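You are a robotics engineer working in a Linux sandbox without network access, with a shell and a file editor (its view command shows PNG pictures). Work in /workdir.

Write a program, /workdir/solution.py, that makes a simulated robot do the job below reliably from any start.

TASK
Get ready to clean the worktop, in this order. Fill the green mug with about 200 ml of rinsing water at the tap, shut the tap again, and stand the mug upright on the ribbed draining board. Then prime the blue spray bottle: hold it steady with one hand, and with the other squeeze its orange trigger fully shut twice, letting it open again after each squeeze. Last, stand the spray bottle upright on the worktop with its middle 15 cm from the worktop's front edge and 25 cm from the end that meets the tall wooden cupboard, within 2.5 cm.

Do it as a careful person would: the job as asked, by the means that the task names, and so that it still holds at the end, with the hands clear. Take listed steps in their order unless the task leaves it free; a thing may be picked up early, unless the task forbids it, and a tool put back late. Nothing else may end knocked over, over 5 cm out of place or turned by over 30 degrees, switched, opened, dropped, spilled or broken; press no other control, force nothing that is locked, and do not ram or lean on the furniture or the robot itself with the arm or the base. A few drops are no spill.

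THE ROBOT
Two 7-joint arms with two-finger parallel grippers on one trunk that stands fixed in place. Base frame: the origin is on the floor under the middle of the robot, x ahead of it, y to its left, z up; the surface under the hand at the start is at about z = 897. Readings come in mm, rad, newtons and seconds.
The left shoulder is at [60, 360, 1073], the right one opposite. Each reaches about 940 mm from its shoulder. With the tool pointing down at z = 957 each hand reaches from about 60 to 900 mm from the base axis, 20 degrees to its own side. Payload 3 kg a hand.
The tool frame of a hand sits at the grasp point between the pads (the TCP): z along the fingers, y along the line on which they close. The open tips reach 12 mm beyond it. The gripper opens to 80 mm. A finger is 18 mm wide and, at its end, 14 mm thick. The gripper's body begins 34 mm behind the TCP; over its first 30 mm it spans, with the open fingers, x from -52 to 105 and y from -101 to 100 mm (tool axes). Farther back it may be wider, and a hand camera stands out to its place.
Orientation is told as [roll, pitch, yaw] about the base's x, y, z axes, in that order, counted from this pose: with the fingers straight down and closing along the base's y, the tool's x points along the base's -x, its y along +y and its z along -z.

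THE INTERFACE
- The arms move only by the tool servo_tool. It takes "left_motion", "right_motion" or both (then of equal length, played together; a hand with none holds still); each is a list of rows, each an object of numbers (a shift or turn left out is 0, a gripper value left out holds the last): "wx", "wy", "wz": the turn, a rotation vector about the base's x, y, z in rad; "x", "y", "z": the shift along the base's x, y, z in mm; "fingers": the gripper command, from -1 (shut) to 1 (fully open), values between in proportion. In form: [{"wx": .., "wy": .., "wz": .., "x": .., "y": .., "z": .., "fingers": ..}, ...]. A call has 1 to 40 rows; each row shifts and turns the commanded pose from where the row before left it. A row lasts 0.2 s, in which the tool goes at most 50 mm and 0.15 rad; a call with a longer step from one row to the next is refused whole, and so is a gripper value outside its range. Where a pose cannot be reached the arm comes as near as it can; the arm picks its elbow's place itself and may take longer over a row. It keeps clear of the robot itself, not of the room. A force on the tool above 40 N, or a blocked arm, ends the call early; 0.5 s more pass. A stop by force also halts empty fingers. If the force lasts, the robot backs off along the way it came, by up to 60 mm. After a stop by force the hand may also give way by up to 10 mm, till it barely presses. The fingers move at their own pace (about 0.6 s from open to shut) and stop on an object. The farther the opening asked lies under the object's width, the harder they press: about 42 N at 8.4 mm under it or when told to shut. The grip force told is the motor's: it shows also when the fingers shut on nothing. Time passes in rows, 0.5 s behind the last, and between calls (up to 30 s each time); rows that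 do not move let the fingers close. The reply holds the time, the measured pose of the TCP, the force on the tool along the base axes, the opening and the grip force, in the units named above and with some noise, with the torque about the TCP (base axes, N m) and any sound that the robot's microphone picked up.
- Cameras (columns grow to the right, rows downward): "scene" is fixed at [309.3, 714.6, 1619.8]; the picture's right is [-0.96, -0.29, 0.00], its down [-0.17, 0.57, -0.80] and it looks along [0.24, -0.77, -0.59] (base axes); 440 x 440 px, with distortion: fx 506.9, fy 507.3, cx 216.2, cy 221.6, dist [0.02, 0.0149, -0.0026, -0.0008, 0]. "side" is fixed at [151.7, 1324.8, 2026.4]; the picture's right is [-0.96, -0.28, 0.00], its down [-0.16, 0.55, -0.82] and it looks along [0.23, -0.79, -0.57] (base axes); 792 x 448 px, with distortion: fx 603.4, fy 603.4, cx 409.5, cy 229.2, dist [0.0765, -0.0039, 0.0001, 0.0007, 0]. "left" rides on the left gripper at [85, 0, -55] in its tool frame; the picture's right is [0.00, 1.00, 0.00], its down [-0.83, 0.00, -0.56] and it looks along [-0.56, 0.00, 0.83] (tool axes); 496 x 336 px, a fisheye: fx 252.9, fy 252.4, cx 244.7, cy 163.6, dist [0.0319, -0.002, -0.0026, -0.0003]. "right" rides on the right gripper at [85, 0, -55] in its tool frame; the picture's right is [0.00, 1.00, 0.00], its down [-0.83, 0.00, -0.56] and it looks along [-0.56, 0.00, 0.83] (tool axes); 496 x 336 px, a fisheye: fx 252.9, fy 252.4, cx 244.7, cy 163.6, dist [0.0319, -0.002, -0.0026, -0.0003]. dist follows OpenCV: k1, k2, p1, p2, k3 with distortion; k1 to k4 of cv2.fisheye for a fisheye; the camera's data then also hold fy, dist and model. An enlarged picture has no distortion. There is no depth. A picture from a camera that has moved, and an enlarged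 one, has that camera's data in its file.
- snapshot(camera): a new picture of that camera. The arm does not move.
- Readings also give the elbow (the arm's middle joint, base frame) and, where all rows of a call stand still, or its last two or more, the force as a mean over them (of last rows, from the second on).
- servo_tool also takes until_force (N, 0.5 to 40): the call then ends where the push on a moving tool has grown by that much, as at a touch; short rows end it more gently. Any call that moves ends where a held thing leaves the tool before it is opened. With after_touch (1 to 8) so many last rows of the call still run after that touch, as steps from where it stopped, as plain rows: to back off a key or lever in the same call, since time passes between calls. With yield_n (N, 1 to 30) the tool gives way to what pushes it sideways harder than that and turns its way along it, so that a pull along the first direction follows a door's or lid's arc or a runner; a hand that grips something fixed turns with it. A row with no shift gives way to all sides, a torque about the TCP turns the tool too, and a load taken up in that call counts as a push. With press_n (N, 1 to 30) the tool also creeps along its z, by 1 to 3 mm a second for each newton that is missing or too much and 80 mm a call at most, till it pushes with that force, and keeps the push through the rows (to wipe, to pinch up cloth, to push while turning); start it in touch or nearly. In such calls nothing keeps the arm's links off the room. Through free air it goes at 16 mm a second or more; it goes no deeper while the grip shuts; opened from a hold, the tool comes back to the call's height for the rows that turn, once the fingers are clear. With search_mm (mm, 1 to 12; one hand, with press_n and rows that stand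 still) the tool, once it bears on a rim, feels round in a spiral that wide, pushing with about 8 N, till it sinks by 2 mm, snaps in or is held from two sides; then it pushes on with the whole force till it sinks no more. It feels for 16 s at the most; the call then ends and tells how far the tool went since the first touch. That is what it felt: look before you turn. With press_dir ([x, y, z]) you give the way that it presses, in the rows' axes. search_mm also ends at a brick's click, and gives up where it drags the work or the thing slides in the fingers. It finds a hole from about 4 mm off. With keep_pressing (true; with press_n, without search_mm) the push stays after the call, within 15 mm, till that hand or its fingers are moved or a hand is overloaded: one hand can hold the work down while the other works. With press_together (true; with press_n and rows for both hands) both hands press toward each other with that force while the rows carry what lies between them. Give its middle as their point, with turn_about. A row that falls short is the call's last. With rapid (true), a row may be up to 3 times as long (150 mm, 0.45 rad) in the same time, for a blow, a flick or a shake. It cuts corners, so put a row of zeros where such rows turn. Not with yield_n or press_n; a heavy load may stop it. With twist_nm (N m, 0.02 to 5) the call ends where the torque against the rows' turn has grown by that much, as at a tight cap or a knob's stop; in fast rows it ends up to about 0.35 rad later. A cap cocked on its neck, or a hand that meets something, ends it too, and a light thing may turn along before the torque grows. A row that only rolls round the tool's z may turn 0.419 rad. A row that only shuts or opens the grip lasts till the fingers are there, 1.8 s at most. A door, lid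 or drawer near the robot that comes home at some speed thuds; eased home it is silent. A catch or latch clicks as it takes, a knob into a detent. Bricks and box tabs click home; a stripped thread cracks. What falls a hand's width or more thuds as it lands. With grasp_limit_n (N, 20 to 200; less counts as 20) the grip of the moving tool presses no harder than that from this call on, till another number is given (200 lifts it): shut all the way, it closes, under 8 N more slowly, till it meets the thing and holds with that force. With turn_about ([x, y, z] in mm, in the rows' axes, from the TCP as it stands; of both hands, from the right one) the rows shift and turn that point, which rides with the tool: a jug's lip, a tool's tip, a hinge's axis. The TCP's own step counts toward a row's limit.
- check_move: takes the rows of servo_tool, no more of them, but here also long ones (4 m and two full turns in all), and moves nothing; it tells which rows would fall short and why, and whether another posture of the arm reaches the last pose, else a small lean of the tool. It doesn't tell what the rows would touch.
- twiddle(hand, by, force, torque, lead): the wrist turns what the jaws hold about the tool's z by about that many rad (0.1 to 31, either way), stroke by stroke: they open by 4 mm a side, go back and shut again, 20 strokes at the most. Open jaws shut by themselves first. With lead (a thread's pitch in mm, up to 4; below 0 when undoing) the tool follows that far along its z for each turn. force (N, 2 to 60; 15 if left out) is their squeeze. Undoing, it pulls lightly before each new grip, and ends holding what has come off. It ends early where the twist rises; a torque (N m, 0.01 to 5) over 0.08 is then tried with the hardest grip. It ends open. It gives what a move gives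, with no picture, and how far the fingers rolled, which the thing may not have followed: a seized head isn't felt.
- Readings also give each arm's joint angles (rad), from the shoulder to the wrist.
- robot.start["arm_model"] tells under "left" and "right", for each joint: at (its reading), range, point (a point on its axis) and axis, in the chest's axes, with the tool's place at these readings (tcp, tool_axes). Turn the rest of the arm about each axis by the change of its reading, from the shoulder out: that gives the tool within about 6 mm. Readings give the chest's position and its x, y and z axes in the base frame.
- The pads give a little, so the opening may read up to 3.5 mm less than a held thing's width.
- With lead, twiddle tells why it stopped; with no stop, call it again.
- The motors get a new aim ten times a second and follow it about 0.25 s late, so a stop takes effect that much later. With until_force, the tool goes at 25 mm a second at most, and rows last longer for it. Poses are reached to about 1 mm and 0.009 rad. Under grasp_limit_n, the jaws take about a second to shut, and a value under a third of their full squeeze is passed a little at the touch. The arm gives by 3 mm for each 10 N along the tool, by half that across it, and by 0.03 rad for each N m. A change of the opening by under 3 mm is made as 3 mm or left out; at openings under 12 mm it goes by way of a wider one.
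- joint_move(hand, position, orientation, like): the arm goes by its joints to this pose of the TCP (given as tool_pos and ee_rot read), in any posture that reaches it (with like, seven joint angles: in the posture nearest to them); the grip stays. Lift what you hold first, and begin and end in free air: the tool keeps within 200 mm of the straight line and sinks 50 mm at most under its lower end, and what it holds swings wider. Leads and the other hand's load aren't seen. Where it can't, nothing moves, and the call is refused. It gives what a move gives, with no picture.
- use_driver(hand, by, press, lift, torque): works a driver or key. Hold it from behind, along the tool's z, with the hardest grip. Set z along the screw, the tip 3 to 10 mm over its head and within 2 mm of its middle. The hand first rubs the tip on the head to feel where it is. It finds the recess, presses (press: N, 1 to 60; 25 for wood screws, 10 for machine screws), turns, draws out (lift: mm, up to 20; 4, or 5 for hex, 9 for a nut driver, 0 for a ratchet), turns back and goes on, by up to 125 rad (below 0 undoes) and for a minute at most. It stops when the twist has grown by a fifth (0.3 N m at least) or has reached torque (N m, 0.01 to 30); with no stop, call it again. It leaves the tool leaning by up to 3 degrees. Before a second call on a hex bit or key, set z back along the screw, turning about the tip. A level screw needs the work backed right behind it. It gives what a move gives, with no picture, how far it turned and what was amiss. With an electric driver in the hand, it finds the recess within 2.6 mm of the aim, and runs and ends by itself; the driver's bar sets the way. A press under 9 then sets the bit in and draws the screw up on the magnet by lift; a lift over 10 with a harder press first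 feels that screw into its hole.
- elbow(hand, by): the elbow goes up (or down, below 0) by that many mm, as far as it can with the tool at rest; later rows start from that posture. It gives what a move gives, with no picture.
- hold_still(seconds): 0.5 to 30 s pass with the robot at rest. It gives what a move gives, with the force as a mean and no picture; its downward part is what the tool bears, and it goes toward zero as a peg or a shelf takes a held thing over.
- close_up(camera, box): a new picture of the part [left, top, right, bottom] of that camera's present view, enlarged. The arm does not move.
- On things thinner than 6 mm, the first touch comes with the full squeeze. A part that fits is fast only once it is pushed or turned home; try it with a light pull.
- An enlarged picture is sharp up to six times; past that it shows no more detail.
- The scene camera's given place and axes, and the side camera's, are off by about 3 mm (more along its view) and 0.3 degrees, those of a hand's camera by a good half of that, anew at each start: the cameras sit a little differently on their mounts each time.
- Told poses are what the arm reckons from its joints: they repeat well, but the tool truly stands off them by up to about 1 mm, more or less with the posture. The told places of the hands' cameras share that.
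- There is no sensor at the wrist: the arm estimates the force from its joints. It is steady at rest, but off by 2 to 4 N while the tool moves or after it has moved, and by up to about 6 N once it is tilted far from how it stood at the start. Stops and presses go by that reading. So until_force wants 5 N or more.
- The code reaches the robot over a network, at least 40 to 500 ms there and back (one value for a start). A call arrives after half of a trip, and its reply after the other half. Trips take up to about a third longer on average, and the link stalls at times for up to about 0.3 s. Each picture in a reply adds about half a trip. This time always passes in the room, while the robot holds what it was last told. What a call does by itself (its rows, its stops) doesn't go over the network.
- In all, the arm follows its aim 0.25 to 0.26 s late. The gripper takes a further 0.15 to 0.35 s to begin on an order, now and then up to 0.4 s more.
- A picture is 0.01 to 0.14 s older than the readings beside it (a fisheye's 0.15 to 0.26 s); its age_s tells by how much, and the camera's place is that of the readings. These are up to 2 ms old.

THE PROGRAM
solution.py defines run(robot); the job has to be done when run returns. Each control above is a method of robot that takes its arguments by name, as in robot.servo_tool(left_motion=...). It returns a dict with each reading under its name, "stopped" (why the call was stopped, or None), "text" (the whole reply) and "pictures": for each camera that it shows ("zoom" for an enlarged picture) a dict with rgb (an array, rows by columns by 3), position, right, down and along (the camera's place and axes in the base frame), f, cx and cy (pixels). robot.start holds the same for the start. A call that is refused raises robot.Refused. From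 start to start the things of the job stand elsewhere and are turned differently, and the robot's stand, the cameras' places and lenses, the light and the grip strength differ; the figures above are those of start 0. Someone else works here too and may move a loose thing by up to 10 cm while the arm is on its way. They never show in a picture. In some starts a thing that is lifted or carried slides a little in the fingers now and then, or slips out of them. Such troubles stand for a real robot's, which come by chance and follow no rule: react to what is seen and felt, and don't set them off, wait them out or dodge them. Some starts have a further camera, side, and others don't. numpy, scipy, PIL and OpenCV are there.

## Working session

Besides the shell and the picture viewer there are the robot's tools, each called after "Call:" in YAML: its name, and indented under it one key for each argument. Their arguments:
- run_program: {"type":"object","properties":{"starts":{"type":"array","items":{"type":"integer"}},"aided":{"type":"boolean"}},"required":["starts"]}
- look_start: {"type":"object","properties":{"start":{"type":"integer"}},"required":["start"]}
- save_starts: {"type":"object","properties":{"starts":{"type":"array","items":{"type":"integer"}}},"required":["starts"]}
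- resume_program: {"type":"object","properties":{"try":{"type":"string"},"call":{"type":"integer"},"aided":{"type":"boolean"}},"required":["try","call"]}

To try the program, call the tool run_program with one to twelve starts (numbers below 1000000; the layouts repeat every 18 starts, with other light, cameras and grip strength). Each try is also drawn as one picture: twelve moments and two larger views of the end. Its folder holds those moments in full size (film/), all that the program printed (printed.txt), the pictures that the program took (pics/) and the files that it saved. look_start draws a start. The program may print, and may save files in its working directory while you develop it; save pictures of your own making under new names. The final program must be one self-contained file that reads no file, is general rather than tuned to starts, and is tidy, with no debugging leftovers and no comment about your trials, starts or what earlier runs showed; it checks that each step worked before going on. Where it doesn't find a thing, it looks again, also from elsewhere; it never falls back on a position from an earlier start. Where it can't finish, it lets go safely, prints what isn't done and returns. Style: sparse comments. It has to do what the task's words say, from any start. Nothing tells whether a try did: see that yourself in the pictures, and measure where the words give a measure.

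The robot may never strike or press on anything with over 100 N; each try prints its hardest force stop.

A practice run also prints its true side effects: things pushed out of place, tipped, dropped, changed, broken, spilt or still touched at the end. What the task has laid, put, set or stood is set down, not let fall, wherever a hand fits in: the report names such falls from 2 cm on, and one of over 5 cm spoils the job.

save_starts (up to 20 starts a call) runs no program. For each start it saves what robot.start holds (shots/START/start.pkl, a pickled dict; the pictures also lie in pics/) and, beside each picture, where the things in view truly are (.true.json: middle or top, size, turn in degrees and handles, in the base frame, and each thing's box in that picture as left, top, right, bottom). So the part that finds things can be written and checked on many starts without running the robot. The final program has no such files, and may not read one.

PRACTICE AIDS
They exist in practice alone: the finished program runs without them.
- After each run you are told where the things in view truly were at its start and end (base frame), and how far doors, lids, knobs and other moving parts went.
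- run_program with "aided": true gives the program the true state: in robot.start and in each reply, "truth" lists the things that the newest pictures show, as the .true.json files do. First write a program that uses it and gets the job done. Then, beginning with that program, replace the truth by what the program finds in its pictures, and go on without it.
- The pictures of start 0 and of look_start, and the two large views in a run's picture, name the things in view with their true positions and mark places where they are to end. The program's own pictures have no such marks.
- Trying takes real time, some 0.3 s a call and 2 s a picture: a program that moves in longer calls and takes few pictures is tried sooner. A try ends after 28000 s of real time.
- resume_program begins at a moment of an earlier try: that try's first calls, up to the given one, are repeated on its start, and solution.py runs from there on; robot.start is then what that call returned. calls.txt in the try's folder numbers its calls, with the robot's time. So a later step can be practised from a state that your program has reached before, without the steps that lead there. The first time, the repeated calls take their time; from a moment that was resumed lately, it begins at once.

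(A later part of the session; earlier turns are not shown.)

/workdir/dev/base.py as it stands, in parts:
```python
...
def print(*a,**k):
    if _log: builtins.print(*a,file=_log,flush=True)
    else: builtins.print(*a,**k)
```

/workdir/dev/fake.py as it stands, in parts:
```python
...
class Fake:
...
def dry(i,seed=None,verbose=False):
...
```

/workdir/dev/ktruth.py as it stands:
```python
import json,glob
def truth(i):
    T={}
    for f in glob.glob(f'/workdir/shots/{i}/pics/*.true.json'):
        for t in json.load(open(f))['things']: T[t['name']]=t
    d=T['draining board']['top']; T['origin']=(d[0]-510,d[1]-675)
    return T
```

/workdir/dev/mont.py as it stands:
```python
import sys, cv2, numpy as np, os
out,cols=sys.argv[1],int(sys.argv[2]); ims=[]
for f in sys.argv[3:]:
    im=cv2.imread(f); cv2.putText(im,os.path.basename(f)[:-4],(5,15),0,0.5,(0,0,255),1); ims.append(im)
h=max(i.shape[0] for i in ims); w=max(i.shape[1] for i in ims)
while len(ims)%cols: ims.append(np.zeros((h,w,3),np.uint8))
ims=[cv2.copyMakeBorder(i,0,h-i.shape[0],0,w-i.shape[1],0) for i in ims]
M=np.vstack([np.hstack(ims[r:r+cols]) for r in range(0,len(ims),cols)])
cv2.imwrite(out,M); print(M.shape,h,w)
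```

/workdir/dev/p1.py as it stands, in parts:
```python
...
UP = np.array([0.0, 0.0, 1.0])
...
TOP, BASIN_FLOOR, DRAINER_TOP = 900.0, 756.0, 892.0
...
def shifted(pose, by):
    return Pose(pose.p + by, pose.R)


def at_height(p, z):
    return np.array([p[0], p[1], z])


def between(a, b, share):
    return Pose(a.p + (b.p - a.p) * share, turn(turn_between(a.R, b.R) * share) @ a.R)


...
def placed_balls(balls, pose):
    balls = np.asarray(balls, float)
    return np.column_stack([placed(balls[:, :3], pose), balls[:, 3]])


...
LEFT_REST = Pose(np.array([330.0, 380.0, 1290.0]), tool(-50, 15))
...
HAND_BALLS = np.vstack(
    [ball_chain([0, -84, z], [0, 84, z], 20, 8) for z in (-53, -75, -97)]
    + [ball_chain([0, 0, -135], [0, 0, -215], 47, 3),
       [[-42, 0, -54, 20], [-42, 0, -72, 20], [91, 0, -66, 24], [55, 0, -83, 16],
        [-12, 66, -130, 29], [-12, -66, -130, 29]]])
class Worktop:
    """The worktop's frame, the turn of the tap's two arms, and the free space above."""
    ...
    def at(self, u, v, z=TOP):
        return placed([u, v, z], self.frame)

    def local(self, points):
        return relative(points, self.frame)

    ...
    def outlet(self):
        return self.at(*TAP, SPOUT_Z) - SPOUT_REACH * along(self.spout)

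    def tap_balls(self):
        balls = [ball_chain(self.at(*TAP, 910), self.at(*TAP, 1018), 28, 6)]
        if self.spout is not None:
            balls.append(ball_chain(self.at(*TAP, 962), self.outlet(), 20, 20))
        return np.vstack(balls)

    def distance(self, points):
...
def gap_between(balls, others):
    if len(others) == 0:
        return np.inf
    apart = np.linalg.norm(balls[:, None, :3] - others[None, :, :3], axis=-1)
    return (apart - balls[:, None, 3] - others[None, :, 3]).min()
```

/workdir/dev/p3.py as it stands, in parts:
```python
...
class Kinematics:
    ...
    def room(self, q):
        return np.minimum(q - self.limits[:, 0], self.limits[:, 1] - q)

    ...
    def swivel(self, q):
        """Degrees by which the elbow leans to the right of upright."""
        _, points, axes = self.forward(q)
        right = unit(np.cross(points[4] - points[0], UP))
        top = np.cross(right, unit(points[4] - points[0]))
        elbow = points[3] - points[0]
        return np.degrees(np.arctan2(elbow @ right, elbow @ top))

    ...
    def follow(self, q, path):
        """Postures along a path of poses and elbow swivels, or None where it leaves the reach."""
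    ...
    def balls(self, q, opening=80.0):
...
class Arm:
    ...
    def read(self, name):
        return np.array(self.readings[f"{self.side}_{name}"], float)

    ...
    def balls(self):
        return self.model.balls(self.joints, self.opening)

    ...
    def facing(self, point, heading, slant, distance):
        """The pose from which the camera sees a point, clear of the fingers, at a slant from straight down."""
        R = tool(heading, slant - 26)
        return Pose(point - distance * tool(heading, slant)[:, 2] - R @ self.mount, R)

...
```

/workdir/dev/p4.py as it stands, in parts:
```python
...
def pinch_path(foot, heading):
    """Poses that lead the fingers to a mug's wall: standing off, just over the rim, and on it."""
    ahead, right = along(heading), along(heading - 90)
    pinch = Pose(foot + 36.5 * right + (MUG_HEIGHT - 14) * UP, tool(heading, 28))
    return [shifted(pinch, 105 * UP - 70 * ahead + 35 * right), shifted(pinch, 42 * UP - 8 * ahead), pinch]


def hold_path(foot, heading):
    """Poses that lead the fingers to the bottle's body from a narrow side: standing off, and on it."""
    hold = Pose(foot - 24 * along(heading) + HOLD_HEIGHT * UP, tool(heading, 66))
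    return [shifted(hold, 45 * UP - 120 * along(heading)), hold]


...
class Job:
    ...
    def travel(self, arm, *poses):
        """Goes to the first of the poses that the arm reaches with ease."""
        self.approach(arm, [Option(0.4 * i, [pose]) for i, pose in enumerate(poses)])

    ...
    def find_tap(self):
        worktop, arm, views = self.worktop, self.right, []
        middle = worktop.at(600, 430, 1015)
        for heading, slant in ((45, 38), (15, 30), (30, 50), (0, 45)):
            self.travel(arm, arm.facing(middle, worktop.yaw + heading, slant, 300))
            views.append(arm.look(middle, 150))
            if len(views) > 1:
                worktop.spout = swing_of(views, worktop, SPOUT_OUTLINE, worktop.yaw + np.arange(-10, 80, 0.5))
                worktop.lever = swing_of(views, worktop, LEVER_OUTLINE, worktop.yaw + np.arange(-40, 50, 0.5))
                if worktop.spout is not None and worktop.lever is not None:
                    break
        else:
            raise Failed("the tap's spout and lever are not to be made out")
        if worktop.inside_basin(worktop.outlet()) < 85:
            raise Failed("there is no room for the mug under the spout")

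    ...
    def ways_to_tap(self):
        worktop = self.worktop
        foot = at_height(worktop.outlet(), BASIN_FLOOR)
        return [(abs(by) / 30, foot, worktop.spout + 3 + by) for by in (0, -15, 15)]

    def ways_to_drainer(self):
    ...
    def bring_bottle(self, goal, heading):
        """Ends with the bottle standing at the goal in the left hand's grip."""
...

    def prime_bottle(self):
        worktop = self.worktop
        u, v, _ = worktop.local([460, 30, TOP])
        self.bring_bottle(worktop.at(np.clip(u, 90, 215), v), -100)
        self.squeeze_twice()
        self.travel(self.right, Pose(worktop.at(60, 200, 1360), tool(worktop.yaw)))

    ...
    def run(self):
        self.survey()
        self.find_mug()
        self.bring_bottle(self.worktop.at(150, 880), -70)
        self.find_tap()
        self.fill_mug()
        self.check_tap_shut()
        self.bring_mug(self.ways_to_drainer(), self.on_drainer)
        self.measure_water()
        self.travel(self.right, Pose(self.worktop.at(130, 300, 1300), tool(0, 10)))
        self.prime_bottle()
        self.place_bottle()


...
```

```bash
cd /workdir; cat >> dev/lib.py <<'EOF'
def why(arm_model,q,path,W,obst=None,opening=80):
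    P=[q]
    for k,g in enumerate(path):
        p=arm_model.follow(P[-1],[g])
        if p is None: return f'unreachable at {k} from q={P[-1]}'
        P+=p[1:]
    out=[]
    f=[(W.distance(B[:,:3])-B[:,3]) for B in (arm_model.balls(x,opening) for x in P)]
    i=int(np.argmin([x.min() for x in f])); s=f'furn {f[i].min():.0f} (step {i}/{len(P)} ball {f[i].argmin()})'
    if obst is not None: s+=f' obst {min(gap_between(arm_model.balls(x,opening),obst) for x in P):.0f}'
    r=np.min([arm_model.room(x) for x in P],0)
    return s+f' room {r.min():.2f}(j{r.argmin()+1}) q4min {min(x[3] for x in P):.2f} q {P[-1]} sw {arm_model.swivel(P[-1]):.0f}'
EOF
export OMP_NUM_THREADS=1 OPENBLAS_NUM_THREADS=1; python - <<'EOF'
import sys; sys.path.insert(0,'dev')
from fake import *
F=dry(0,0,True)
print(F.K['left'].limits.T, F.K['right'].limits.T)
J=Job(F); a=J.right
for i in (0,14):
  W=Worktop(*truth(i)['origin'],0); mid=W.at(600,430,1015)
  for h,s in ((45,38),(15,30),(30,50),(0,45),(60,45)):
    for d in (300,240): print(i,h,s,d,W.local(a.facing(mid,h,s,d).p),why(a.model,F.q['right'],[a.facing(mid,h,s,d)],W))
EOF
```

```text
     l [ 330.  380. 1290.] [ 0.6 -1.1 -0.4  2.3 -0.2  1.6 -0.6] -53
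     r [ 390. -290. 1320.] [ 0.  -0.6  0.1  1.9  0.1  1.8  0.1] -7
    fimug r [ 390. -290. 1320.] [ 0.  -0.6  0.1  1.9  0.1  1.8  0.1] -7
    fibot l [ 330.  380. 1290.] [ 0.6 -1.1 -0.4  2.3 -0.2  1.6 -0.6] -53
    fibot l [ 372.   146.3 1292.4] [ 0.7 -0.7 -0.1  2.3  0.   1.3 -0.3] -7
    tabot l [ 489.   148.5 1045. ] [ 1.4 -0.4 -1.2  2.5  1.1  0.9 -2.2] -22
    tabot l [ 489.    94.5 1024.7] [ 1.6 -0.3 -1.3  2.5  1.3  0.9 -2.3] -15
    tabot l [ 489.    28.5 1000. ] [ 1.8  0.2 -1.4  2.4  1.7  1.2 -2.4] 11
    tabot l [ 489.    28.5 1000. ] [ 1.8  0.2 -1.4  2.4  1.7  1.2 -2.4] 11
    brbot l [ 391.8  352.6 1014. ] [ 0.5 -0.8 -1.   2.9  0.7  0.9 -2.1] -38
    brbot l [391.8 352.6 999.6] [ 0.5 -0.8 -1.   2.9  0.7  0.8 -2.1] -38
    brbot l [ 391.8  352.6 1000. ] [ 0.5 -0.8 -1.   2.9  0.7  0.8 -2.1] -38
    brbot l [ 391.8  352.6 1000. ] [ 0.5 -0.8 -1.   2.9  0.7  0.8 -2.1] -38
0 0 FAIL the right arm has no clear way t34 n15 cpu1 [] [138. 330.] furn19(l:brbot) tap296(l:tabot) arm196(l:) room10(l:brbot) q4180(l:) x251(l:) mug200(l:tabot) bot217(r:)
[[-2.9 -1.7 -2.9  0.1 -2.9 -0.6 -3.6]
 [ 2.9  1.7  2.9  3.   2.9  3.1  2.1]] [[-2.9 -1.7 -2.9  0.1 -2.9 -0.6 -3.6]
 [ 2.9  1.7  2.9  3.   2.9  3.1  2.1]]
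0 45 38 300 [ 536.5  365.6 1214. ] furn -6 (step 13/14 ball 40) room 0.76(j4) q4min 0.87 q [ 0.1  0.6  0.2  0.9  0.   1.5 -0.5] sw 6
0 45 38 240 [ 562.6  391.7 1166.7] furn 24 (step 12/15 ball 40) room 0.64(j4) q4min 0.74 q [ 0.2  0.8  0.2  0.7 -0.   1.5 -0.5] sw 8
0 15 30 300 [ 540.4  413.4 1224.6] unreachable at 0 from q=[ 0.  -0.6  0.1  1.9  0.1  1.8  0.1]
0 15 30 240 [ 569.3  421.1 1172.6] unreachable at 0 from q=[ 0.  -0.6  0.1  1.9  0.1  1.8  0.1]
0 30 50 300 [ 487.9  364.5 1190.8] furn 74 (step 12/13 ball 40) room 1.09(j4) q4min 1.62 q [ 0.1  0.2  0.2  1.6  0.1  0.9 -0.3] sw 2
0 30 50 240 [ 527.7  387.5 1152.2] furn 79 (step 12/14 ball 40) room 1.08(j4) q4min 1.49 q [ 0.1  0.4  0.2  1.5  0.1  0.9 -0.3] sw 4
0 0 45 300 [ 486.   429.4 1201.4] furn 61 (step 12/13 ball 40) room 1.09(j4) q4min 1.40 q [ 0.1  0.3  0.3  1.4 -0.3  1.1  0.5] sw 6
0 0 45 240 [ 528.4  429.4 1159. ] furn 66 (step 12/14 ball 40) room 1.09(j4) q4min 1.28 q [ 0.1  0.5  0.3  1.3 -0.3  1.1  0.5] sw 8
0 60 45 300 [ 543.5  330.9 1201.4] furn 9 (step 12/14 ball 40) room 0.93(j4) q4min 1.04 q [ 0.1  0.5  0.1  1.   0.2  1.4 -0.9] sw 3
0 60 45 240 [ 564.7  367.7 1159. ] furn 36 (step 12/15 ball 40) room 0.87(j4) q4min 0.97 q [ 0.1  0.7  0.1  1.   0.2  1.3 -0.9] sw 5
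14 45 38 300 [ 536.5  365.6 1214. ] unreachable at 0 from q=[ 0.  -0.6  0.1  1.9  0.1  1.8  0.1]
14 45 38 240 [ 562.6  391.7 1166.7] unreachable at 0 from q=[ 0.  -0.6  0.1  1.9  0.1  1.8  0.1]
14 15 30 300 [ 540.4  413.4 1224.6] unreachable at 0 from q=[ 0.  -0.6  0.1  1.9  0.1  1.8  0.1]
14 15 30 240 [ 569.3  421.1 1172.6] unreachable at 0 from q=[ 0.  -0.6  0.1  1.9  0.1  1.8  0.1]
14 30 50 300 [ 487.9  364.5 1190.8] furn 25 (step 12/15 ball 12) room 1.09(j4) q4min 1.20 q [ 0.2  0.5  0.3  1.2 -0.1  1.  -0.1] sw 8
14 30 50 240 [ 527.7  387.5 1152.2] furn 26 (step 12/16 ball 12) room 0.83(j4) q4min 0.94 q [ 0.2  0.7  0.3  0.9 -0.1  1.1 -0.1] sw 10
14 0 45 300 [ 486.   429.4 1201.4] unreachable at 0 from q=[ 0.  -0.6  0.1  1.9  0.1  1.8  0.1]
14 0 45 240 [ 528.4  429.4 1159. ] unreachable at 0 from q=[ 0.  -0.6  0.1  1.9  0.1  1.8  0.1]
14 60 45 300 [ 543.5  330.9 1201.4] unreachable at 0 from q=[ 0.  -0.6  0.1  1.9  0.1  1.8  0.1]
14 60 45 240 [ 564.7  367.7 1159. ] unreachable at 0 from q=[ 0.  -0.6  0.1  1.9  0.1  1.8  0.1]
```

```bash
cd /workdir; python - <<'EOF'
s=open('dev/p4.py').read()
s=s.replace('''((45, 38), (15, 30), (30, 50), (0, 45)):
            self.travel(arm, arm.facing(middle, worktop.yaw + heading, slant, 300))''','''((45, 50), (15, 50), (30, 45), (30, 58)):
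            self.travel(arm, *(arm.facing(middle, worktop.yaw + heading, slant + more, 280) for more in (0, 5, 10)))''')
s=s.replace('''        worktop = self.worktop
        u, v, _ = worktop.local([460, 30, TOP])
        self.bring_bottle(worktop.at(np.clip(u, 90, 215), v), -100)
''','''        self.bring_bottle(self.front_spot(30), -100)
''')
s=s.replace('''    def prime_bottle(self):''','''    def front_spot(self, y):
        """A place on the strip in front of the sink that suits the arms."""
        u, v, _ = self.worktop.local([470, y, TOP])
        return self.worktop.at(np.clip(u, 90, 215), v)

    def prime_bottle(self):''')
s=s.replace("self.bring_bottle(self.worktop.at(150, 880), -70)","self.bring_bottle(self.front_spot(360), -90)")
open('dev/p4.py','w').write(s)
EOF
export OMP_NUM_THREADS=1 OPENBLAS_NUM_THREADS=1; (timeout 500 python dev/fake.py 0 0v 2 > /tmp/a.txt 2>&1 &  timeout 500 python dev/fake.py 0 1 14 17 > /tmp/b.txt 2>&1; wait); tail -n 75 /tmp/a.txt | uniq; cat /tmp/b.txt
```

```text
    fibot l [ 330.  380. 1290.] [ 0.6 -1.1 -0.4  2.3 -0.2  1.6 -0.6] -53
    fibot l [ 372.   146.3 1292.4] [ 0.7 -0.7 -0.1  2.3  0.   1.3 -0.3] -7
    tabot l [ 489.   148.5 1045. ] [ 1.6 -0.9 -1.4  2.6  0.5  0.5 -1.8] -52
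    tabot l [ 489.    94.5 1024.7] [ 1.8 -0.9 -1.4  2.6  0.6  0.4 -1.8] -53
    tabot l [ 489.    28.5 1000. ] [ 2.1 -1.  -1.6  2.5  0.6  0.2 -1.9] -56
    brbot l [ 465.  384. 1014.] [ 1.1 -0.9 -1.5  2.5  0.2  1.1 -1.9] -52
    brbot l [465.  384.  999.6] [ 1.1 -0.9 -1.6  2.5  0.2  1.1 -1.9] -52
    brbot l [ 465.  384. 1000.] [ 1.1 -0.9 -1.6  2.5  0.2  1.1 -1.9] -52
    fitap r [ 769.5 -201.4 1177.9] [ 0.1  0.3  0.1  1.5  0.2  1.  -0.7] 2
    fitap r [ 739.5 -150.2 1177.9] [ 0.3  0.2  0.   1.6 -0.   0.9  0.1] 0
    fimug r [ 405.3 -220.7 1242.2] [ 0.3 -0.4  0.   2.   0.1  1.8  0.3] -1
    camug r [ 470.8 -276.7 1086. ] [ 0.6 -0.4 -0.6  2.5  0.3  1.1 -1.8] 16
    camug r [ 425.7 -221.7 1023. ] [ 0.7 -0.5 -0.5  2.7  0.4  0.9 -1.7] 14
    camug r [ 424.3 -213.8  981. ] [ 0.7 -0.4 -0.5  2.7  0.4  0.8 -1.8] 11
    camug r [ 748.8 -343.8 1006. ] [ 0.6  0.4 -0.7  1.9  0.9  0.7 -1.3] -16
    camug r [ 774.9 -247.3  852. ] [ 0.6  0.8 -0.5  1.7  1.2  0.6 -1.4] -19
    camug r [ 774.9 -247.3  836.4] [ 0.6  0.8 -0.5  1.7  1.2  0.5 -1.4] -18
    camug r [ 743.6 -319.   942. ] [ 0.6  0.5 -0.6  1.9  1.   0.6 -1.4] -16
    fimug r [ 648.1 -238.1 1075.5] [ 1.3  0.1 -1.1  2.   0.2  0.9 -0.1] -8
    rutap r [ 798.8  -97.4 1081.7] [ 1.1  0.6 -0.8  1.7  0.6  0.1 -0.1] -25
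    rutap r [ 842.   -93.6 1047.8] [ 0.9  0.8 -0.7  1.5  0.6  0.1 -0.1] -27
    rutap r [ 840.6  -93.7 1043.2] [ 0.9  0.8 -0.7  1.6  0.7  0.  -0.1] -26
    rutap r [ 841.5  -93.7 1046.3] [ 0.9  0.8 -0.7  1.5  0.6  0.1 -0.1] -27
    rutap r [ 798.8  -97.4 1081.7] [ 1.1  0.7 -0.8  1.7  0.6  0.1 -0.1] -26
    fimug r [ 648.1 -238.1 1075.5] [ 1.4  0.2 -1.2  2.   0.2  0.9 -0.1] -9
    rutap r [ 798.8  -97.4 1081.7] [ 1.1  0.7 -0.8  1.7  0.6  0.1 -0.1] -26
    rutap r [ 842.   -93.6 1047.8] [ 0.9  0.8 -0.7  1.5  0.7  0.1 -0.1] -28
    rutap r [ 840.6  -93.7 1043.2] [ 0.9  0.8 -0.7  1.5  0.7  0.  -0.1] -27
    rutap r [ 841.5  -93.7 1046.3] [ 0.9  0.8 -0.7  1.5  0.7  0.1 -0.1] -28
    rutap r [ 798.8  -97.4 1081.7] [ 1.1  0.7 -0.8  1.7  0.7  0.1 -0.1] -27
    fimug r [ 648.1 -238.1 1075.5] [ 1.4  0.2 -1.2  2.   0.2  0.9 -0.1] -10
    camug r [ 743.6 -319.   942. ] [ 0.6  0.5 -0.6  1.9  1.1  0.7 -1.4] -17
    camug r [ 768.7 -252.4  879. ] [ 0.6  0.7 -0.5  1.8  1.2  0.6 -1.4] -20
    camug r [ 774.9 -247.3  837. ] [ 0.6  0.8 -0.5  1.7  1.2  0.6 -1.4] -20
    camug r [ 640.4 -301.3 1006. ] [ 0.8  0.1 -0.8  2.3  0.7  0.5 -1.2] -3
    camug r [783.5  97.  988. ] [ 0.9  1.  -0.6  1.1  0.7  0.8 -0.5] -26
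    camug r [783.5  97.  972.4] [ 0.9  1.  -0.6  1.1  0.7  0.8 -0.5] -26
    camug r [ 752.3   25.2 1078. ] [ 1.   0.6 -0.6  1.4  0.7  0.8 -0.6] -22
    fimug r [ 656.7  106.1 1211.5] [ 1.   0.8 -0.8  0.7  0.5  1.6  0.3] -35
     r [ 380. -250. 1300.] [ 0.6 -0.8 -0.1  2.2 -0.2  1.5  0.5] 11
    brbot l [ 469.2   53.6 1014. ] [ 2.  -0.9 -1.5  2.5  0.5  0.5 -1.9] -52
    brbot l [469.2  53.6 999.6] [ 2.  -0.9 -1.6  2.5  0.5  0.4 -1.9] -53
    brbot l [ 469.2   53.6 1000. ] [ 2.  -0.9 -1.6  2.5  0.5  0.4 -1.9] -53
    sqtwi r [ 375.6   30.  1109. ] [ 0.9 -0.2  0.3  2.5 -1.5  1.3 -0.9] -3
    sqtwi r [ 459.4   15.3 1109. ] [ 0.8 -0.1  0.2  2.4 -1.7  1.2 -0.9] -1
    sqtwi r [ 460.3   20.7 1109. ] [ 0.9 -0.1  0.2  2.4 -1.7  1.2 -0.9] -1
    sqtwi r [ 459.4   15.3 1109. ] [ 0.8 -0.1  0.2  2.4 -1.7  1.2 -0.9] -1
    sqtwi r [ 460.3   20.7 1109. ] [ 0.9 -0.1  0.2  2.4 -1.7  1.2 -0.9] -1
    sqtwi r [ 459.4   15.3 1109. ] [ 0.8 -0.1  0.2  2.4 -1.7  1.2 -0.9] -1
    sqtwi r [ 331.3   37.8 1219. ] [ 0.9 -0.4  0.2  2.1 -0.5  1.2 -0.1] -5
Traceback (most recent call last):
  File "/workdir/dev/fake.py", line 97, in <module>
    dry(int(i.rstrip('v')),seed,i.endswith('v'))
    ~~~^^^^^^^^^^^^^^^^^^^^^^^^^^^^^^^^^^^^^^^^^
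  File "/workdir/dev/fake.py", line 90, in dry
    try: J.run(); res='ok'
         ~~~~~^^
  File "prog", line 1138, in run
  File "prog", line 1104, in prime_bottle
NameError: name 'worktop' is not defined. Did you mean: 'self.worktop'?
Traceback (most recent call last):
  File "/workdir/dev/fake.py", line 97, in <module>
    dry(int(i.rstrip('v')),seed,i.endswith('v'))
    ~~~^^^^^^^^^^^^^^^^^^^^^^^^^^^^^^^^^^^^^^^^^
  File "/workdir/dev/fake.py", line 90, in dry
    try: J.run(); res='ok'
         ~~~~~^^
  File "prog", line 1138, in run
  File "prog", line 1104, in prime_bottle
NameError: name 'worktop' is not defined. Did you mean: 'self.worktop'?
```

```bash
cd /workdir; sed -i 's/self.travel(self.right, Pose(worktop.at(60, 200, 1360), tool(worktop.yaw)))/self.travel(self.right, Pose(self.worktop.at(60, 200, 1360), tool(0)))/' dev/p4.py
export OMP_NUM_THREADS=1 OPENBLAS_NUM_THREADS=1; (timeout 550 python dev/fake.py 0 0 2 3 4 5 6 7 8 9 > /tmp/a.txt 2>&1 &  timeout 550 python dev/fake.py 0 1 14 17 10 11 12 13 15 16 > /tmp/b.txt 2>&1; wait); cat /tmp/a.txt /tmp/b.txt
```

```text
Trying the spray bottle again: the left hand did not arrive (it fell short)
0 0 ok t233 n101 cpu4 [(100, 40), (40, 40)] [510. 675.] furn3(l:brbot) tap3(r:camug) arm13(l:fibot) room1(l:fibot) q467(r:fimug) x-155(l:tabot) mug114(l:brbot) bot96(r:) load37(r:camug)
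Trying the spray bottle again: the left hand did not arrive (it fell short)
Trying the spray bottle again: the spray bottle is not to be seen standing upright
2 0 ok t235 n102 cpu5 [(100, 40), (25, 25)] [510. 675.] furn7(l:brbot) tap3(r:camug) arm22(r:sqtwi) room1(l:brbot) q486(r:camug) x-23(l:fibot) mug120(l:brbot) bot96(r:) load37(r:camug)
Trying the spray bottle again: the left hand did not arrive (it fell short)
3 0 ok t234 n102 cpu14 [(130, 40), (25, 25)] [490. 657.] furn9(r:) tap3(r:camug) arm22(r:sqtwi) room1(l:lego) q482(r:camug) x-11(l:brbot) mug111(l:brbot) bot97(r:) load37(r:camug)
Trying the spray bottle again: the left hand did not arrive (it fell short)
Trying the spray bottle again: the spray bottle is not to be seen standing upright
4 0 ok t234 n102 cpu5 [(55, 40), (25, 25)] [510. 675.] furn7(l:brbot) tap3(r:camug) arm22(r:sqtwi) room1(l:lego) q486(r:camug) x-25(l:fibot) mug127(l:brbot) bot96(r:) load37(r:camug)
5 0 ok t198 n88 cpu11 [(145, 40), (40, 25)] [490. 657.] furn-5(l:) tap3(r:camug) arm22(r:sqtwi) room7(l:lego) q483(r:camug) x53(r:sqtwi) mug115(l:brbot) bot97(r:) load37(r:camug)
6 0 FAIL the spray bottle is not to be seen standing upright t195 n87 cpu11 [(70, 40), (25, 25)] [490. 657.] furn10(l:brbot) tap3(r:camug) arm22(r:sqtwi) room0(l:brbot) q481(r:camug) x26(r:) mug110(l:brbot) bot97(r:) load37(r:camug)
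7 0 ok t201 n89 cpu30 [(-65, 40), (10, 25)] [490. 657.] furn6(r:camug) tap3(r:camug) arm22(r:sqtwi) room5(l:lego) q483(r:camug) x-39(r:camug) mug106(l:brbot) bot97(r:) load37(r:camug)
8 0 ok t198 n89 cpu17 [(55, 40), (25, 25)] [490. 657.] furn8(r:) tap3(r:camug) arm22(r:sqtwi) room7(l:lego) q481(r:camug) x23(r:) mug138(l:brbot) bot97(r:) load2(r:camug)
9 0 ok t201 n89 cpu13 [(175, 40), (40, 25)] [490. 657.] furn10(l:brbot) tap3(r:camug) arm22(r:sqtwi) room27(l:fibot) q482(r:camug) x-60(l:fibot) mug117(l:brbot) bot97(r:) load37(r:camug)
1 0 ok t201 n88 cpu12 [(175, 40), (40, 25)] [490. 657.] furn10(l:brbot) tap3(r:camug) arm22(r:sqtwi) room6(l:lego) q482(r:camug) x57(r:) mug117(l:brbot) bot97(r:) load37(r:camug)
14 0 ok t198 n88 cpu17 [(145, 40), (40, 40)] [455. 625.] furn18(l:lego) tap3(r:camug) arm22(r:sqtwi) room4(l:lego) q465(r:rutap) x59(r:) mug130(l:brbot) bot96(r:) load37(r:camug)
Trying the spray bottle again: the left hand did not arrive (it fell short)
17 0 ok t227 n100 cpu11 [(40, 40), (40, 40)] [470. 639.] furn18(l:lego) tap3(r:camug) arm22(r:sqtwi) room0(l:lego) q463(r:fimug) x-10(l:fibot) mug122(l:brbot) bot95(r:) load34(r:camug)
Trying the spray bottle again: the left hand did not arrive (it fell short)
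Trying the spray bottle again: the spray bottle is not to be seen standing upright
10 0 ok t234 n102 cpu6 [(115, 40), (25, 25)] [510. 675.] furn7(l:brbot) tap3(r:camug) arm22(r:sqtwi) room1(l:lego) q486(r:camug) x-22(l:fibot) mug121(l:brbot) bot96(r:) load37(r:camug)
11 0 ok t196 n88 cpu10 [(85, 40), (40, 25)] [490. 657.] furn9(l:tabot) tap3(r:camug) arm22(r:sqtwi) room8(l:lego) q482(r:camug) x55(r:) mug116(l:brbot) bot97(r:) load37(r:camug)
Trying the spray bottle again: the left hand did not arrive (it fell short)
12 0 ok t229 n100 cpu6 [(175, 40), (40, 25)] [510. 675.] furn7(l:brbot) tap3(r:camug) arm22(r:sqtwi) room3(l:lego) q487(r:camug) x-88(l:fibot) mug128(l:brbot) bot96(r:) load37(r:camug)
Trying the spray bottle again: the left hand did not arrive (it fell short)
Trying the spray bottle again: the spray bottle is not to be seen standing upright
13 0 ok t231 n102 cpu4 [(85, 40), (25, 25)] [510. 675.] furn7(l:brbot) tap3(r:camug) arm22(r:sqtwi) room1(l:lego) q486(r:camug) x-21(l:fibot) mug153(l:brbot) bot96(r:) load28(r:camug)
15 0 ok t195 n88 cpu11 [(-20, 40), (25, 25)] [490. 657.] furn10(l:brbot) tap3(r:camug) arm22(r:sqtwi) room7(l:lego) q483(r:camug) x-35(r:camug) mug138(l:brbot) bot97(r:) load12(r:camug)
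16 0 ok t197 n89 cpu9 [(55, 40), (40, 40)] [470. 639.] furn10(l:brbot) tap3(r:camug) arm22(r:sqtwi) room7(l:lego) q477(r:fimug) x26(r:) mug102(l:brbot) bot97(r:) load37(r:camug)
```

```bash
cd /workdir; export OMP_NUM_THREADS=1; python - <<'EOF'
import sys; sys.path.insert(0,'dev')
from lib import *
W=Worktop(250,-500,0); W.spout=36.9; W.lever=5; T=W.tap_balls()
foot=at_height(W.outlet(),756)
for h in (10,25,40,55):
    P=pinch_path(foot,h); out=[]
    for nm,p in (('off',P[0]),('mid',between(P[0],P[1],0.6)),('over',P[1]),('half',between(P[1],P[2],0.5)),('on+15',shifted(P[2],15*UP))):
        B=placed_balls(HAND_BALLS,p); d=np.linalg.norm(B[:,None,:3]-T[None,:,:3],axis=-1)-B[:,None,3]-T[None,:,3]
        i,j=np.unravel_index(d.argmin(),d.shape); out.append(f'{nm} {d.min():.0f} {HAND_BALLS[i,:3].astype(int)} t{j} f{(W.distance(B[:,:3])-B[:,3]).min():.0f}')
    print(h,' | '.join(out))
EOF
python dev/mont.py view/a.png 2 shots/0/pics/000_side.png runs/007_start0/film/$(ls runs/007_start0/film | tail -1); ls runs/007_start0/film
```

```text
10 off 56 [-42   0 -54] t25 f34 | mid 16 [-42   0 -54] t25 f23 | over 3 [-42   0 -72] t25 f40 | half 10 [   0    0 -135] t25 f42 | on+15 7 [   0    0 -135] t25 f45
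25 off 56 [-42   0 -54] t25 f46 | mid 16 [-42   0 -54] t25 f45 | over 3 [-42   0 -72] t25 f59 | half 10 [   0    0 -135] t25 f59 | on+15 7 [   0    0 -135] t25 f58
40 off 56 [-42   0 -54] t25 f62 | mid 16 [-42   0 -54] t25 f71 | over 3 [-42   0 -72] t25 f75 | half 10 [   0    0 -135] t25 f70 | on+15 7 [   0    0 -135] t25 f68
55 off 56 [-42   0 -54] t25 f62 | mid 16 [-42   0 -54] t25 f83 | over 2 [-42   0 -72] t24 f85 | half 10 [   0    0 -135] t25 f80 | on+15 7 [   0    0 -135] t25 f79
(448, 1584, 3) 448 792
00_0s.png
01_0s.png
02_7s.png
03_7s.png
04_7s.png
05_12s.png
06_12s.png
07_20s.png
08_20s.png
09_20s.png
10_21s.png
11_21s.png
```

View /workdir/view/a.png

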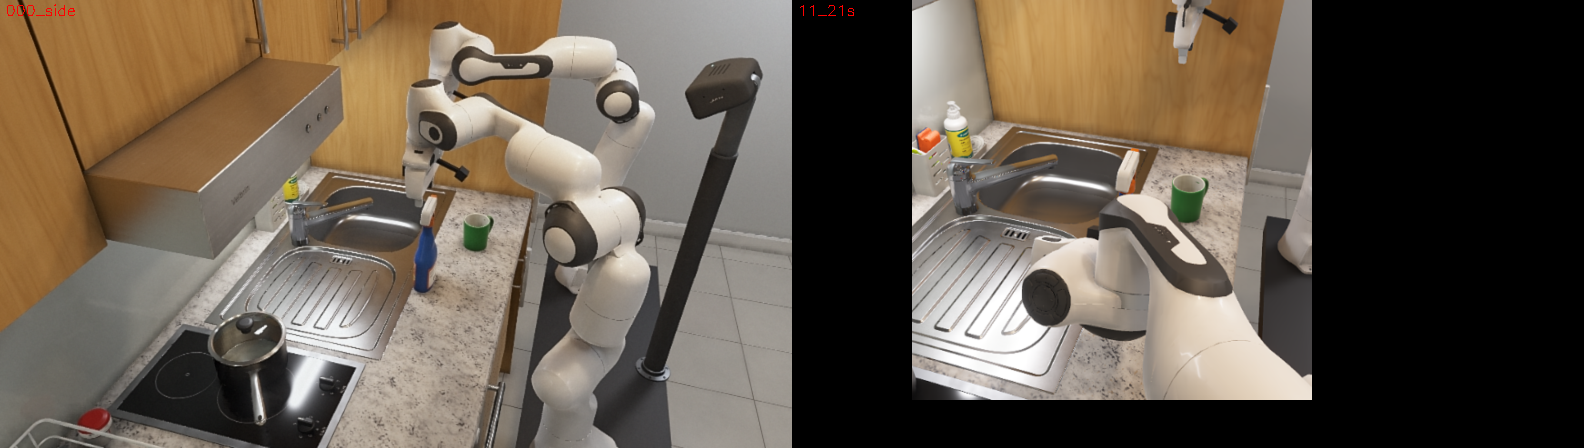

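```bash
cd /workdir; export OMP_NUM_THREADS=1; python - <<'EOF'
import sys; sys.path.insert(0,'dev')
from fake import *
for i in (0,3,14):
    F=Fake(i); W=F.W; K=F.K['left']; q0=K.follow(F.q['left'],[LEFT_REST])[-1]
    hp=hold_path(F.bottle.p,-90)
    for sw in (20,0,-25,-50):
        P=K.follow(q0,[shifted(hp[0],90*UP),sw,hp[0],hp[1]])
        if P is None: print(i,sw,'no'); continue
        q=P[-1]; x=min(470,W.at(215,0)[0])
        path=[hold_path(np.array([x,360,900]),-90)[1],hold_path(np.array([x,30,900]),-100)[1]]
        print(i,sw,why(K,q,path,W)); P=K.follow(q,path)
        if P:
            for h in (-80,-60,-45): print('      goal',h,why(K,P[-1],[hold_path(W.at(150,250),h)[1],hold_path(W.at(150,250),h)[0]],W))
EOF
```

```text
0 20 furn 3 (step 7/22 ball 37) room 0.49(j4) q4min 2.41 q [-0.7  0.1  1.1  2.4  1.4  1.1 -2.4] sw -4
      goal -80 furn 20 (step 3/15 ball 43) room 0.39(j5) q4min 1.76 q [-0.2  0.1  1.3  2.2  2.3  0.4 -2.6] sw -7
      goal -60 unreachable at 0 from q=[-0.7  0.1  1.1  2.4  1.4  1.1 -2.4]
      goal -45 unreachable at 0 from q=[-0.7  0.1  1.1  2.4  1.4  1.1 -2.4]
0 0 furn 3 (step 7/22 ball 37) room 0.48(j4) q4min 2.41 q [ 0.2  0.   0.1  2.4  1.4  1.1 -2.4] sw -0
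      goal -80 furn 20 (step 2/15 ball 43) room 0.53(j5) q4min 1.82 q [ 0.6  0.   0.4  2.3  2.2  0.4 -2.5] sw -1
      goal -60 unreachable at 0 from q=[ 0.2  0.   0.1  2.4  1.4  1.1 -2.4]
      goal -45 unreachable at 0 from q=[ 0.2  0.   0.1  2.4  1.4  1.1 -2.4]
0 -25 furn 3 (step 7/22 ball 37) room 0.46(j4) q4min 2.41 q [ 1.8  0.3 -1.5  2.4  1.6  1.4 -2.4] sw 18
      goal -80 furn 20 (step 2/15 ball 43) room 0.44(j1) q4min 1.95 q [ 2.4  0.2 -1.4  2.3  2.2  0.6 -2.3] sw 12
      goal -60 furn 20 (step 3/15 ball 43) room 0.13(j5) q4min 1.84 q [ 2.6  0.5 -1.5  2.2  2.7  0.3 -2.2] sw 32
      goal -45 unreachable at 0 from q=[ 1.8  0.3 -1.5  2.4  1.6  1.4 -2.4]
0 -50 furn 3 (step 7/22 ball 37) room 0.38(j4) q4min 2.50 q [ 2.  -0.9 -1.6  2.5  0.5  0.4 -1.8] sw -54
      goal -80 unreachable at 0 from q=[ 2.  -0.9 -1.6  2.5  0.5  0.4 -1.8]
      goal -60 unreachable at 0 from q=[ 2.  -0.9 -1.6  2.5  0.5  0.4 -1.8]
      goal -45 unreachable at 0 from q=[ 2.  -0.9 -1.6  2.5  0.5  0.4 -1.8]
3 20 furn 11 (step 7/18 ball 37) room 0.34(j4) q4min 2.42 q [-0.8  0.1  1.1  2.4  1.4  1.1 -2.4] sw -4
      goal -80 furn 20 (step 4/12 ball 43) room 0.45(j4) q4min 2.12 q [-0.2 -0.4  1.1  2.6  2.1  0.9 -2.2] sw 23
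      goal -60 unreachable at 0 from q=[-0.8  0.1  1.1  2.4  1.4  1.1 -2.4]
      goal -45 unreachable at 0 from q=[-0.8  0.1  1.1  2.4  1.4  1.1 -2.4]
3 0 furn 11 (step 7/18 ball 29) room 0.34(j4) q4min 2.42 q [ 0.1  0.   0.3  2.4  1.4  1.1 -2.4] sw -1
      goal -80 furn 20 (step 4/12 ball 43) room 0.48(j4) q4min 2.17 q [ 0.3 -0.2  0.5  2.6  2.1  0.7 -2.3] sw 7
      goal -60 unreachable at 0 from q=[ 0.1  0.   0.3  2.4  1.4  1.1 -2.4]
      goal -45 unreachable at 0 from q=[ 0.1  0.   0.3  2.4  1.4  1.1 -2.4]
3 -25 furn 11 (step 7/18 ball 29) room 0.33(j4) q4min 2.42 q [ 1.   0.  -0.7  2.4  1.4  1.2 -2.4] sw 2
      goal -80 furn 20 (step 1/12 ball 43) room 0.51(j4) q4min 2.20 q [ 1.3 -0.2 -0.4  2.5  2.1  0.5 -2.5] sw -5
      goal -60 unreachable at 0 from q=[ 1.   0.  -0.7  2.4  1.4  1.2 -2.4]
      goal -45 unreachable at 0 from q=[ 1.   0.  -0.7  2.4  1.4  1.2 -2.4]
3 -50 furn 11 (step 7/18 ball 37) room 0.25(j4) q4min 2.49 q [ 2.  -0.8 -1.6  2.5  0.7  0.5 -2. ] sw -47
      goal -80 unreachable at 0 from q=[ 2.  -0.8 -1.6  2.5  0.7  0.5 -2. ]
      goal -60 unreachable at 0 from q=[ 2.  -0.8 -1.6  2.5  0.7  0.5 -2. ]
      goal -45 unreachable at 0 from q=[ 2.  -0.8 -1.6  2.5  0.7  0.5 -2. ]
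14 20 furn 20 (step 7/17 ball 43) room 0.54(j4) q4min 2.40 q [-1.4 -0.3  1.7  2.4  1.6  1.4 -2.4] sw 19
      goal -80 furn 20 (step 2/12 ball 43) room 0.57(j4) q4min 2.16 q [-0.4 -0.3  1.2  2.5  2.   0.8 -2.2] sw 15
      goal -60 furn 20 (step 3/12 ball 43) room 0.25(j5) q4min 2.12 q [-0.3 -0.4  1.2  2.5  2.6  0.5 -2.3] sw 25
      goal -45 unreachable at 0 from q=[-1.4 -0.3  1.7  2.4  1.6  1.4 -2.4]
14 0 furn 20 (step 1/17 ball 43) room 0.52(j4) q4min 2.40 q [ 0.1  0.   0.2  2.4  1.4  1.1 -2.4] sw -1
      goal -80 furn 20 (step 3/12 ball 43) room 0.59(j4) q4min 2.08 q [ 0.3 -0.1  0.4  2.4  2.   0.7 -2.3] sw 3
      goal -60 unreachable at 0 from q=[ 0.1  0.   0.2  2.4  1.4  1.1 -2.4]
      goal -45 unreachable at 0 from q=[ 0.1  0.   0.2  2.4  1.4  1.1 -2.4]
14 -25 furn 20 (step 6/17 ball 43) room 0.51(j4) q4min 2.40 q [ 1.5  0.1 -1.2  2.4  1.5  1.2 -2.4] sw 7
      goal -80 furn 20 (step 1/12 ball 43) room 0.61(j4) q4min 2.14 q [ 1.8 -0.2 -1.   2.4  2.   0.5 -2.4] sw -9
      goal -60 unreachable at 1 from q=[ 1.9  0.4 -0.9  2.1  2.7  0.4 -2.5]
      goal -45 unreachable at 0 from q=[ 1.5  0.1 -1.2  2.4  1.5  1.2 -2.4]
14 -50 furn 20 (step 0/17 ball 43) room 0.43(j4) q4min 2.48 q [ 2.  -0.9 -1.6  2.5  0.6  0.5 -1.9] sw -50
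      goal -80 unreachable at 0 from q=[ 2.  -0.9 -1.6  2.5  0.6  0.5 -1.9]
      goal -60 unreachable at 0 from q=[ 2.  -0.9 -1.6  2.5  0.6  0.5 -1.9]
      goal -45 unreachable at 0 from q=[ 2.  -0.9 -1.6  2.5  0.6  0.5 -1.9]
```

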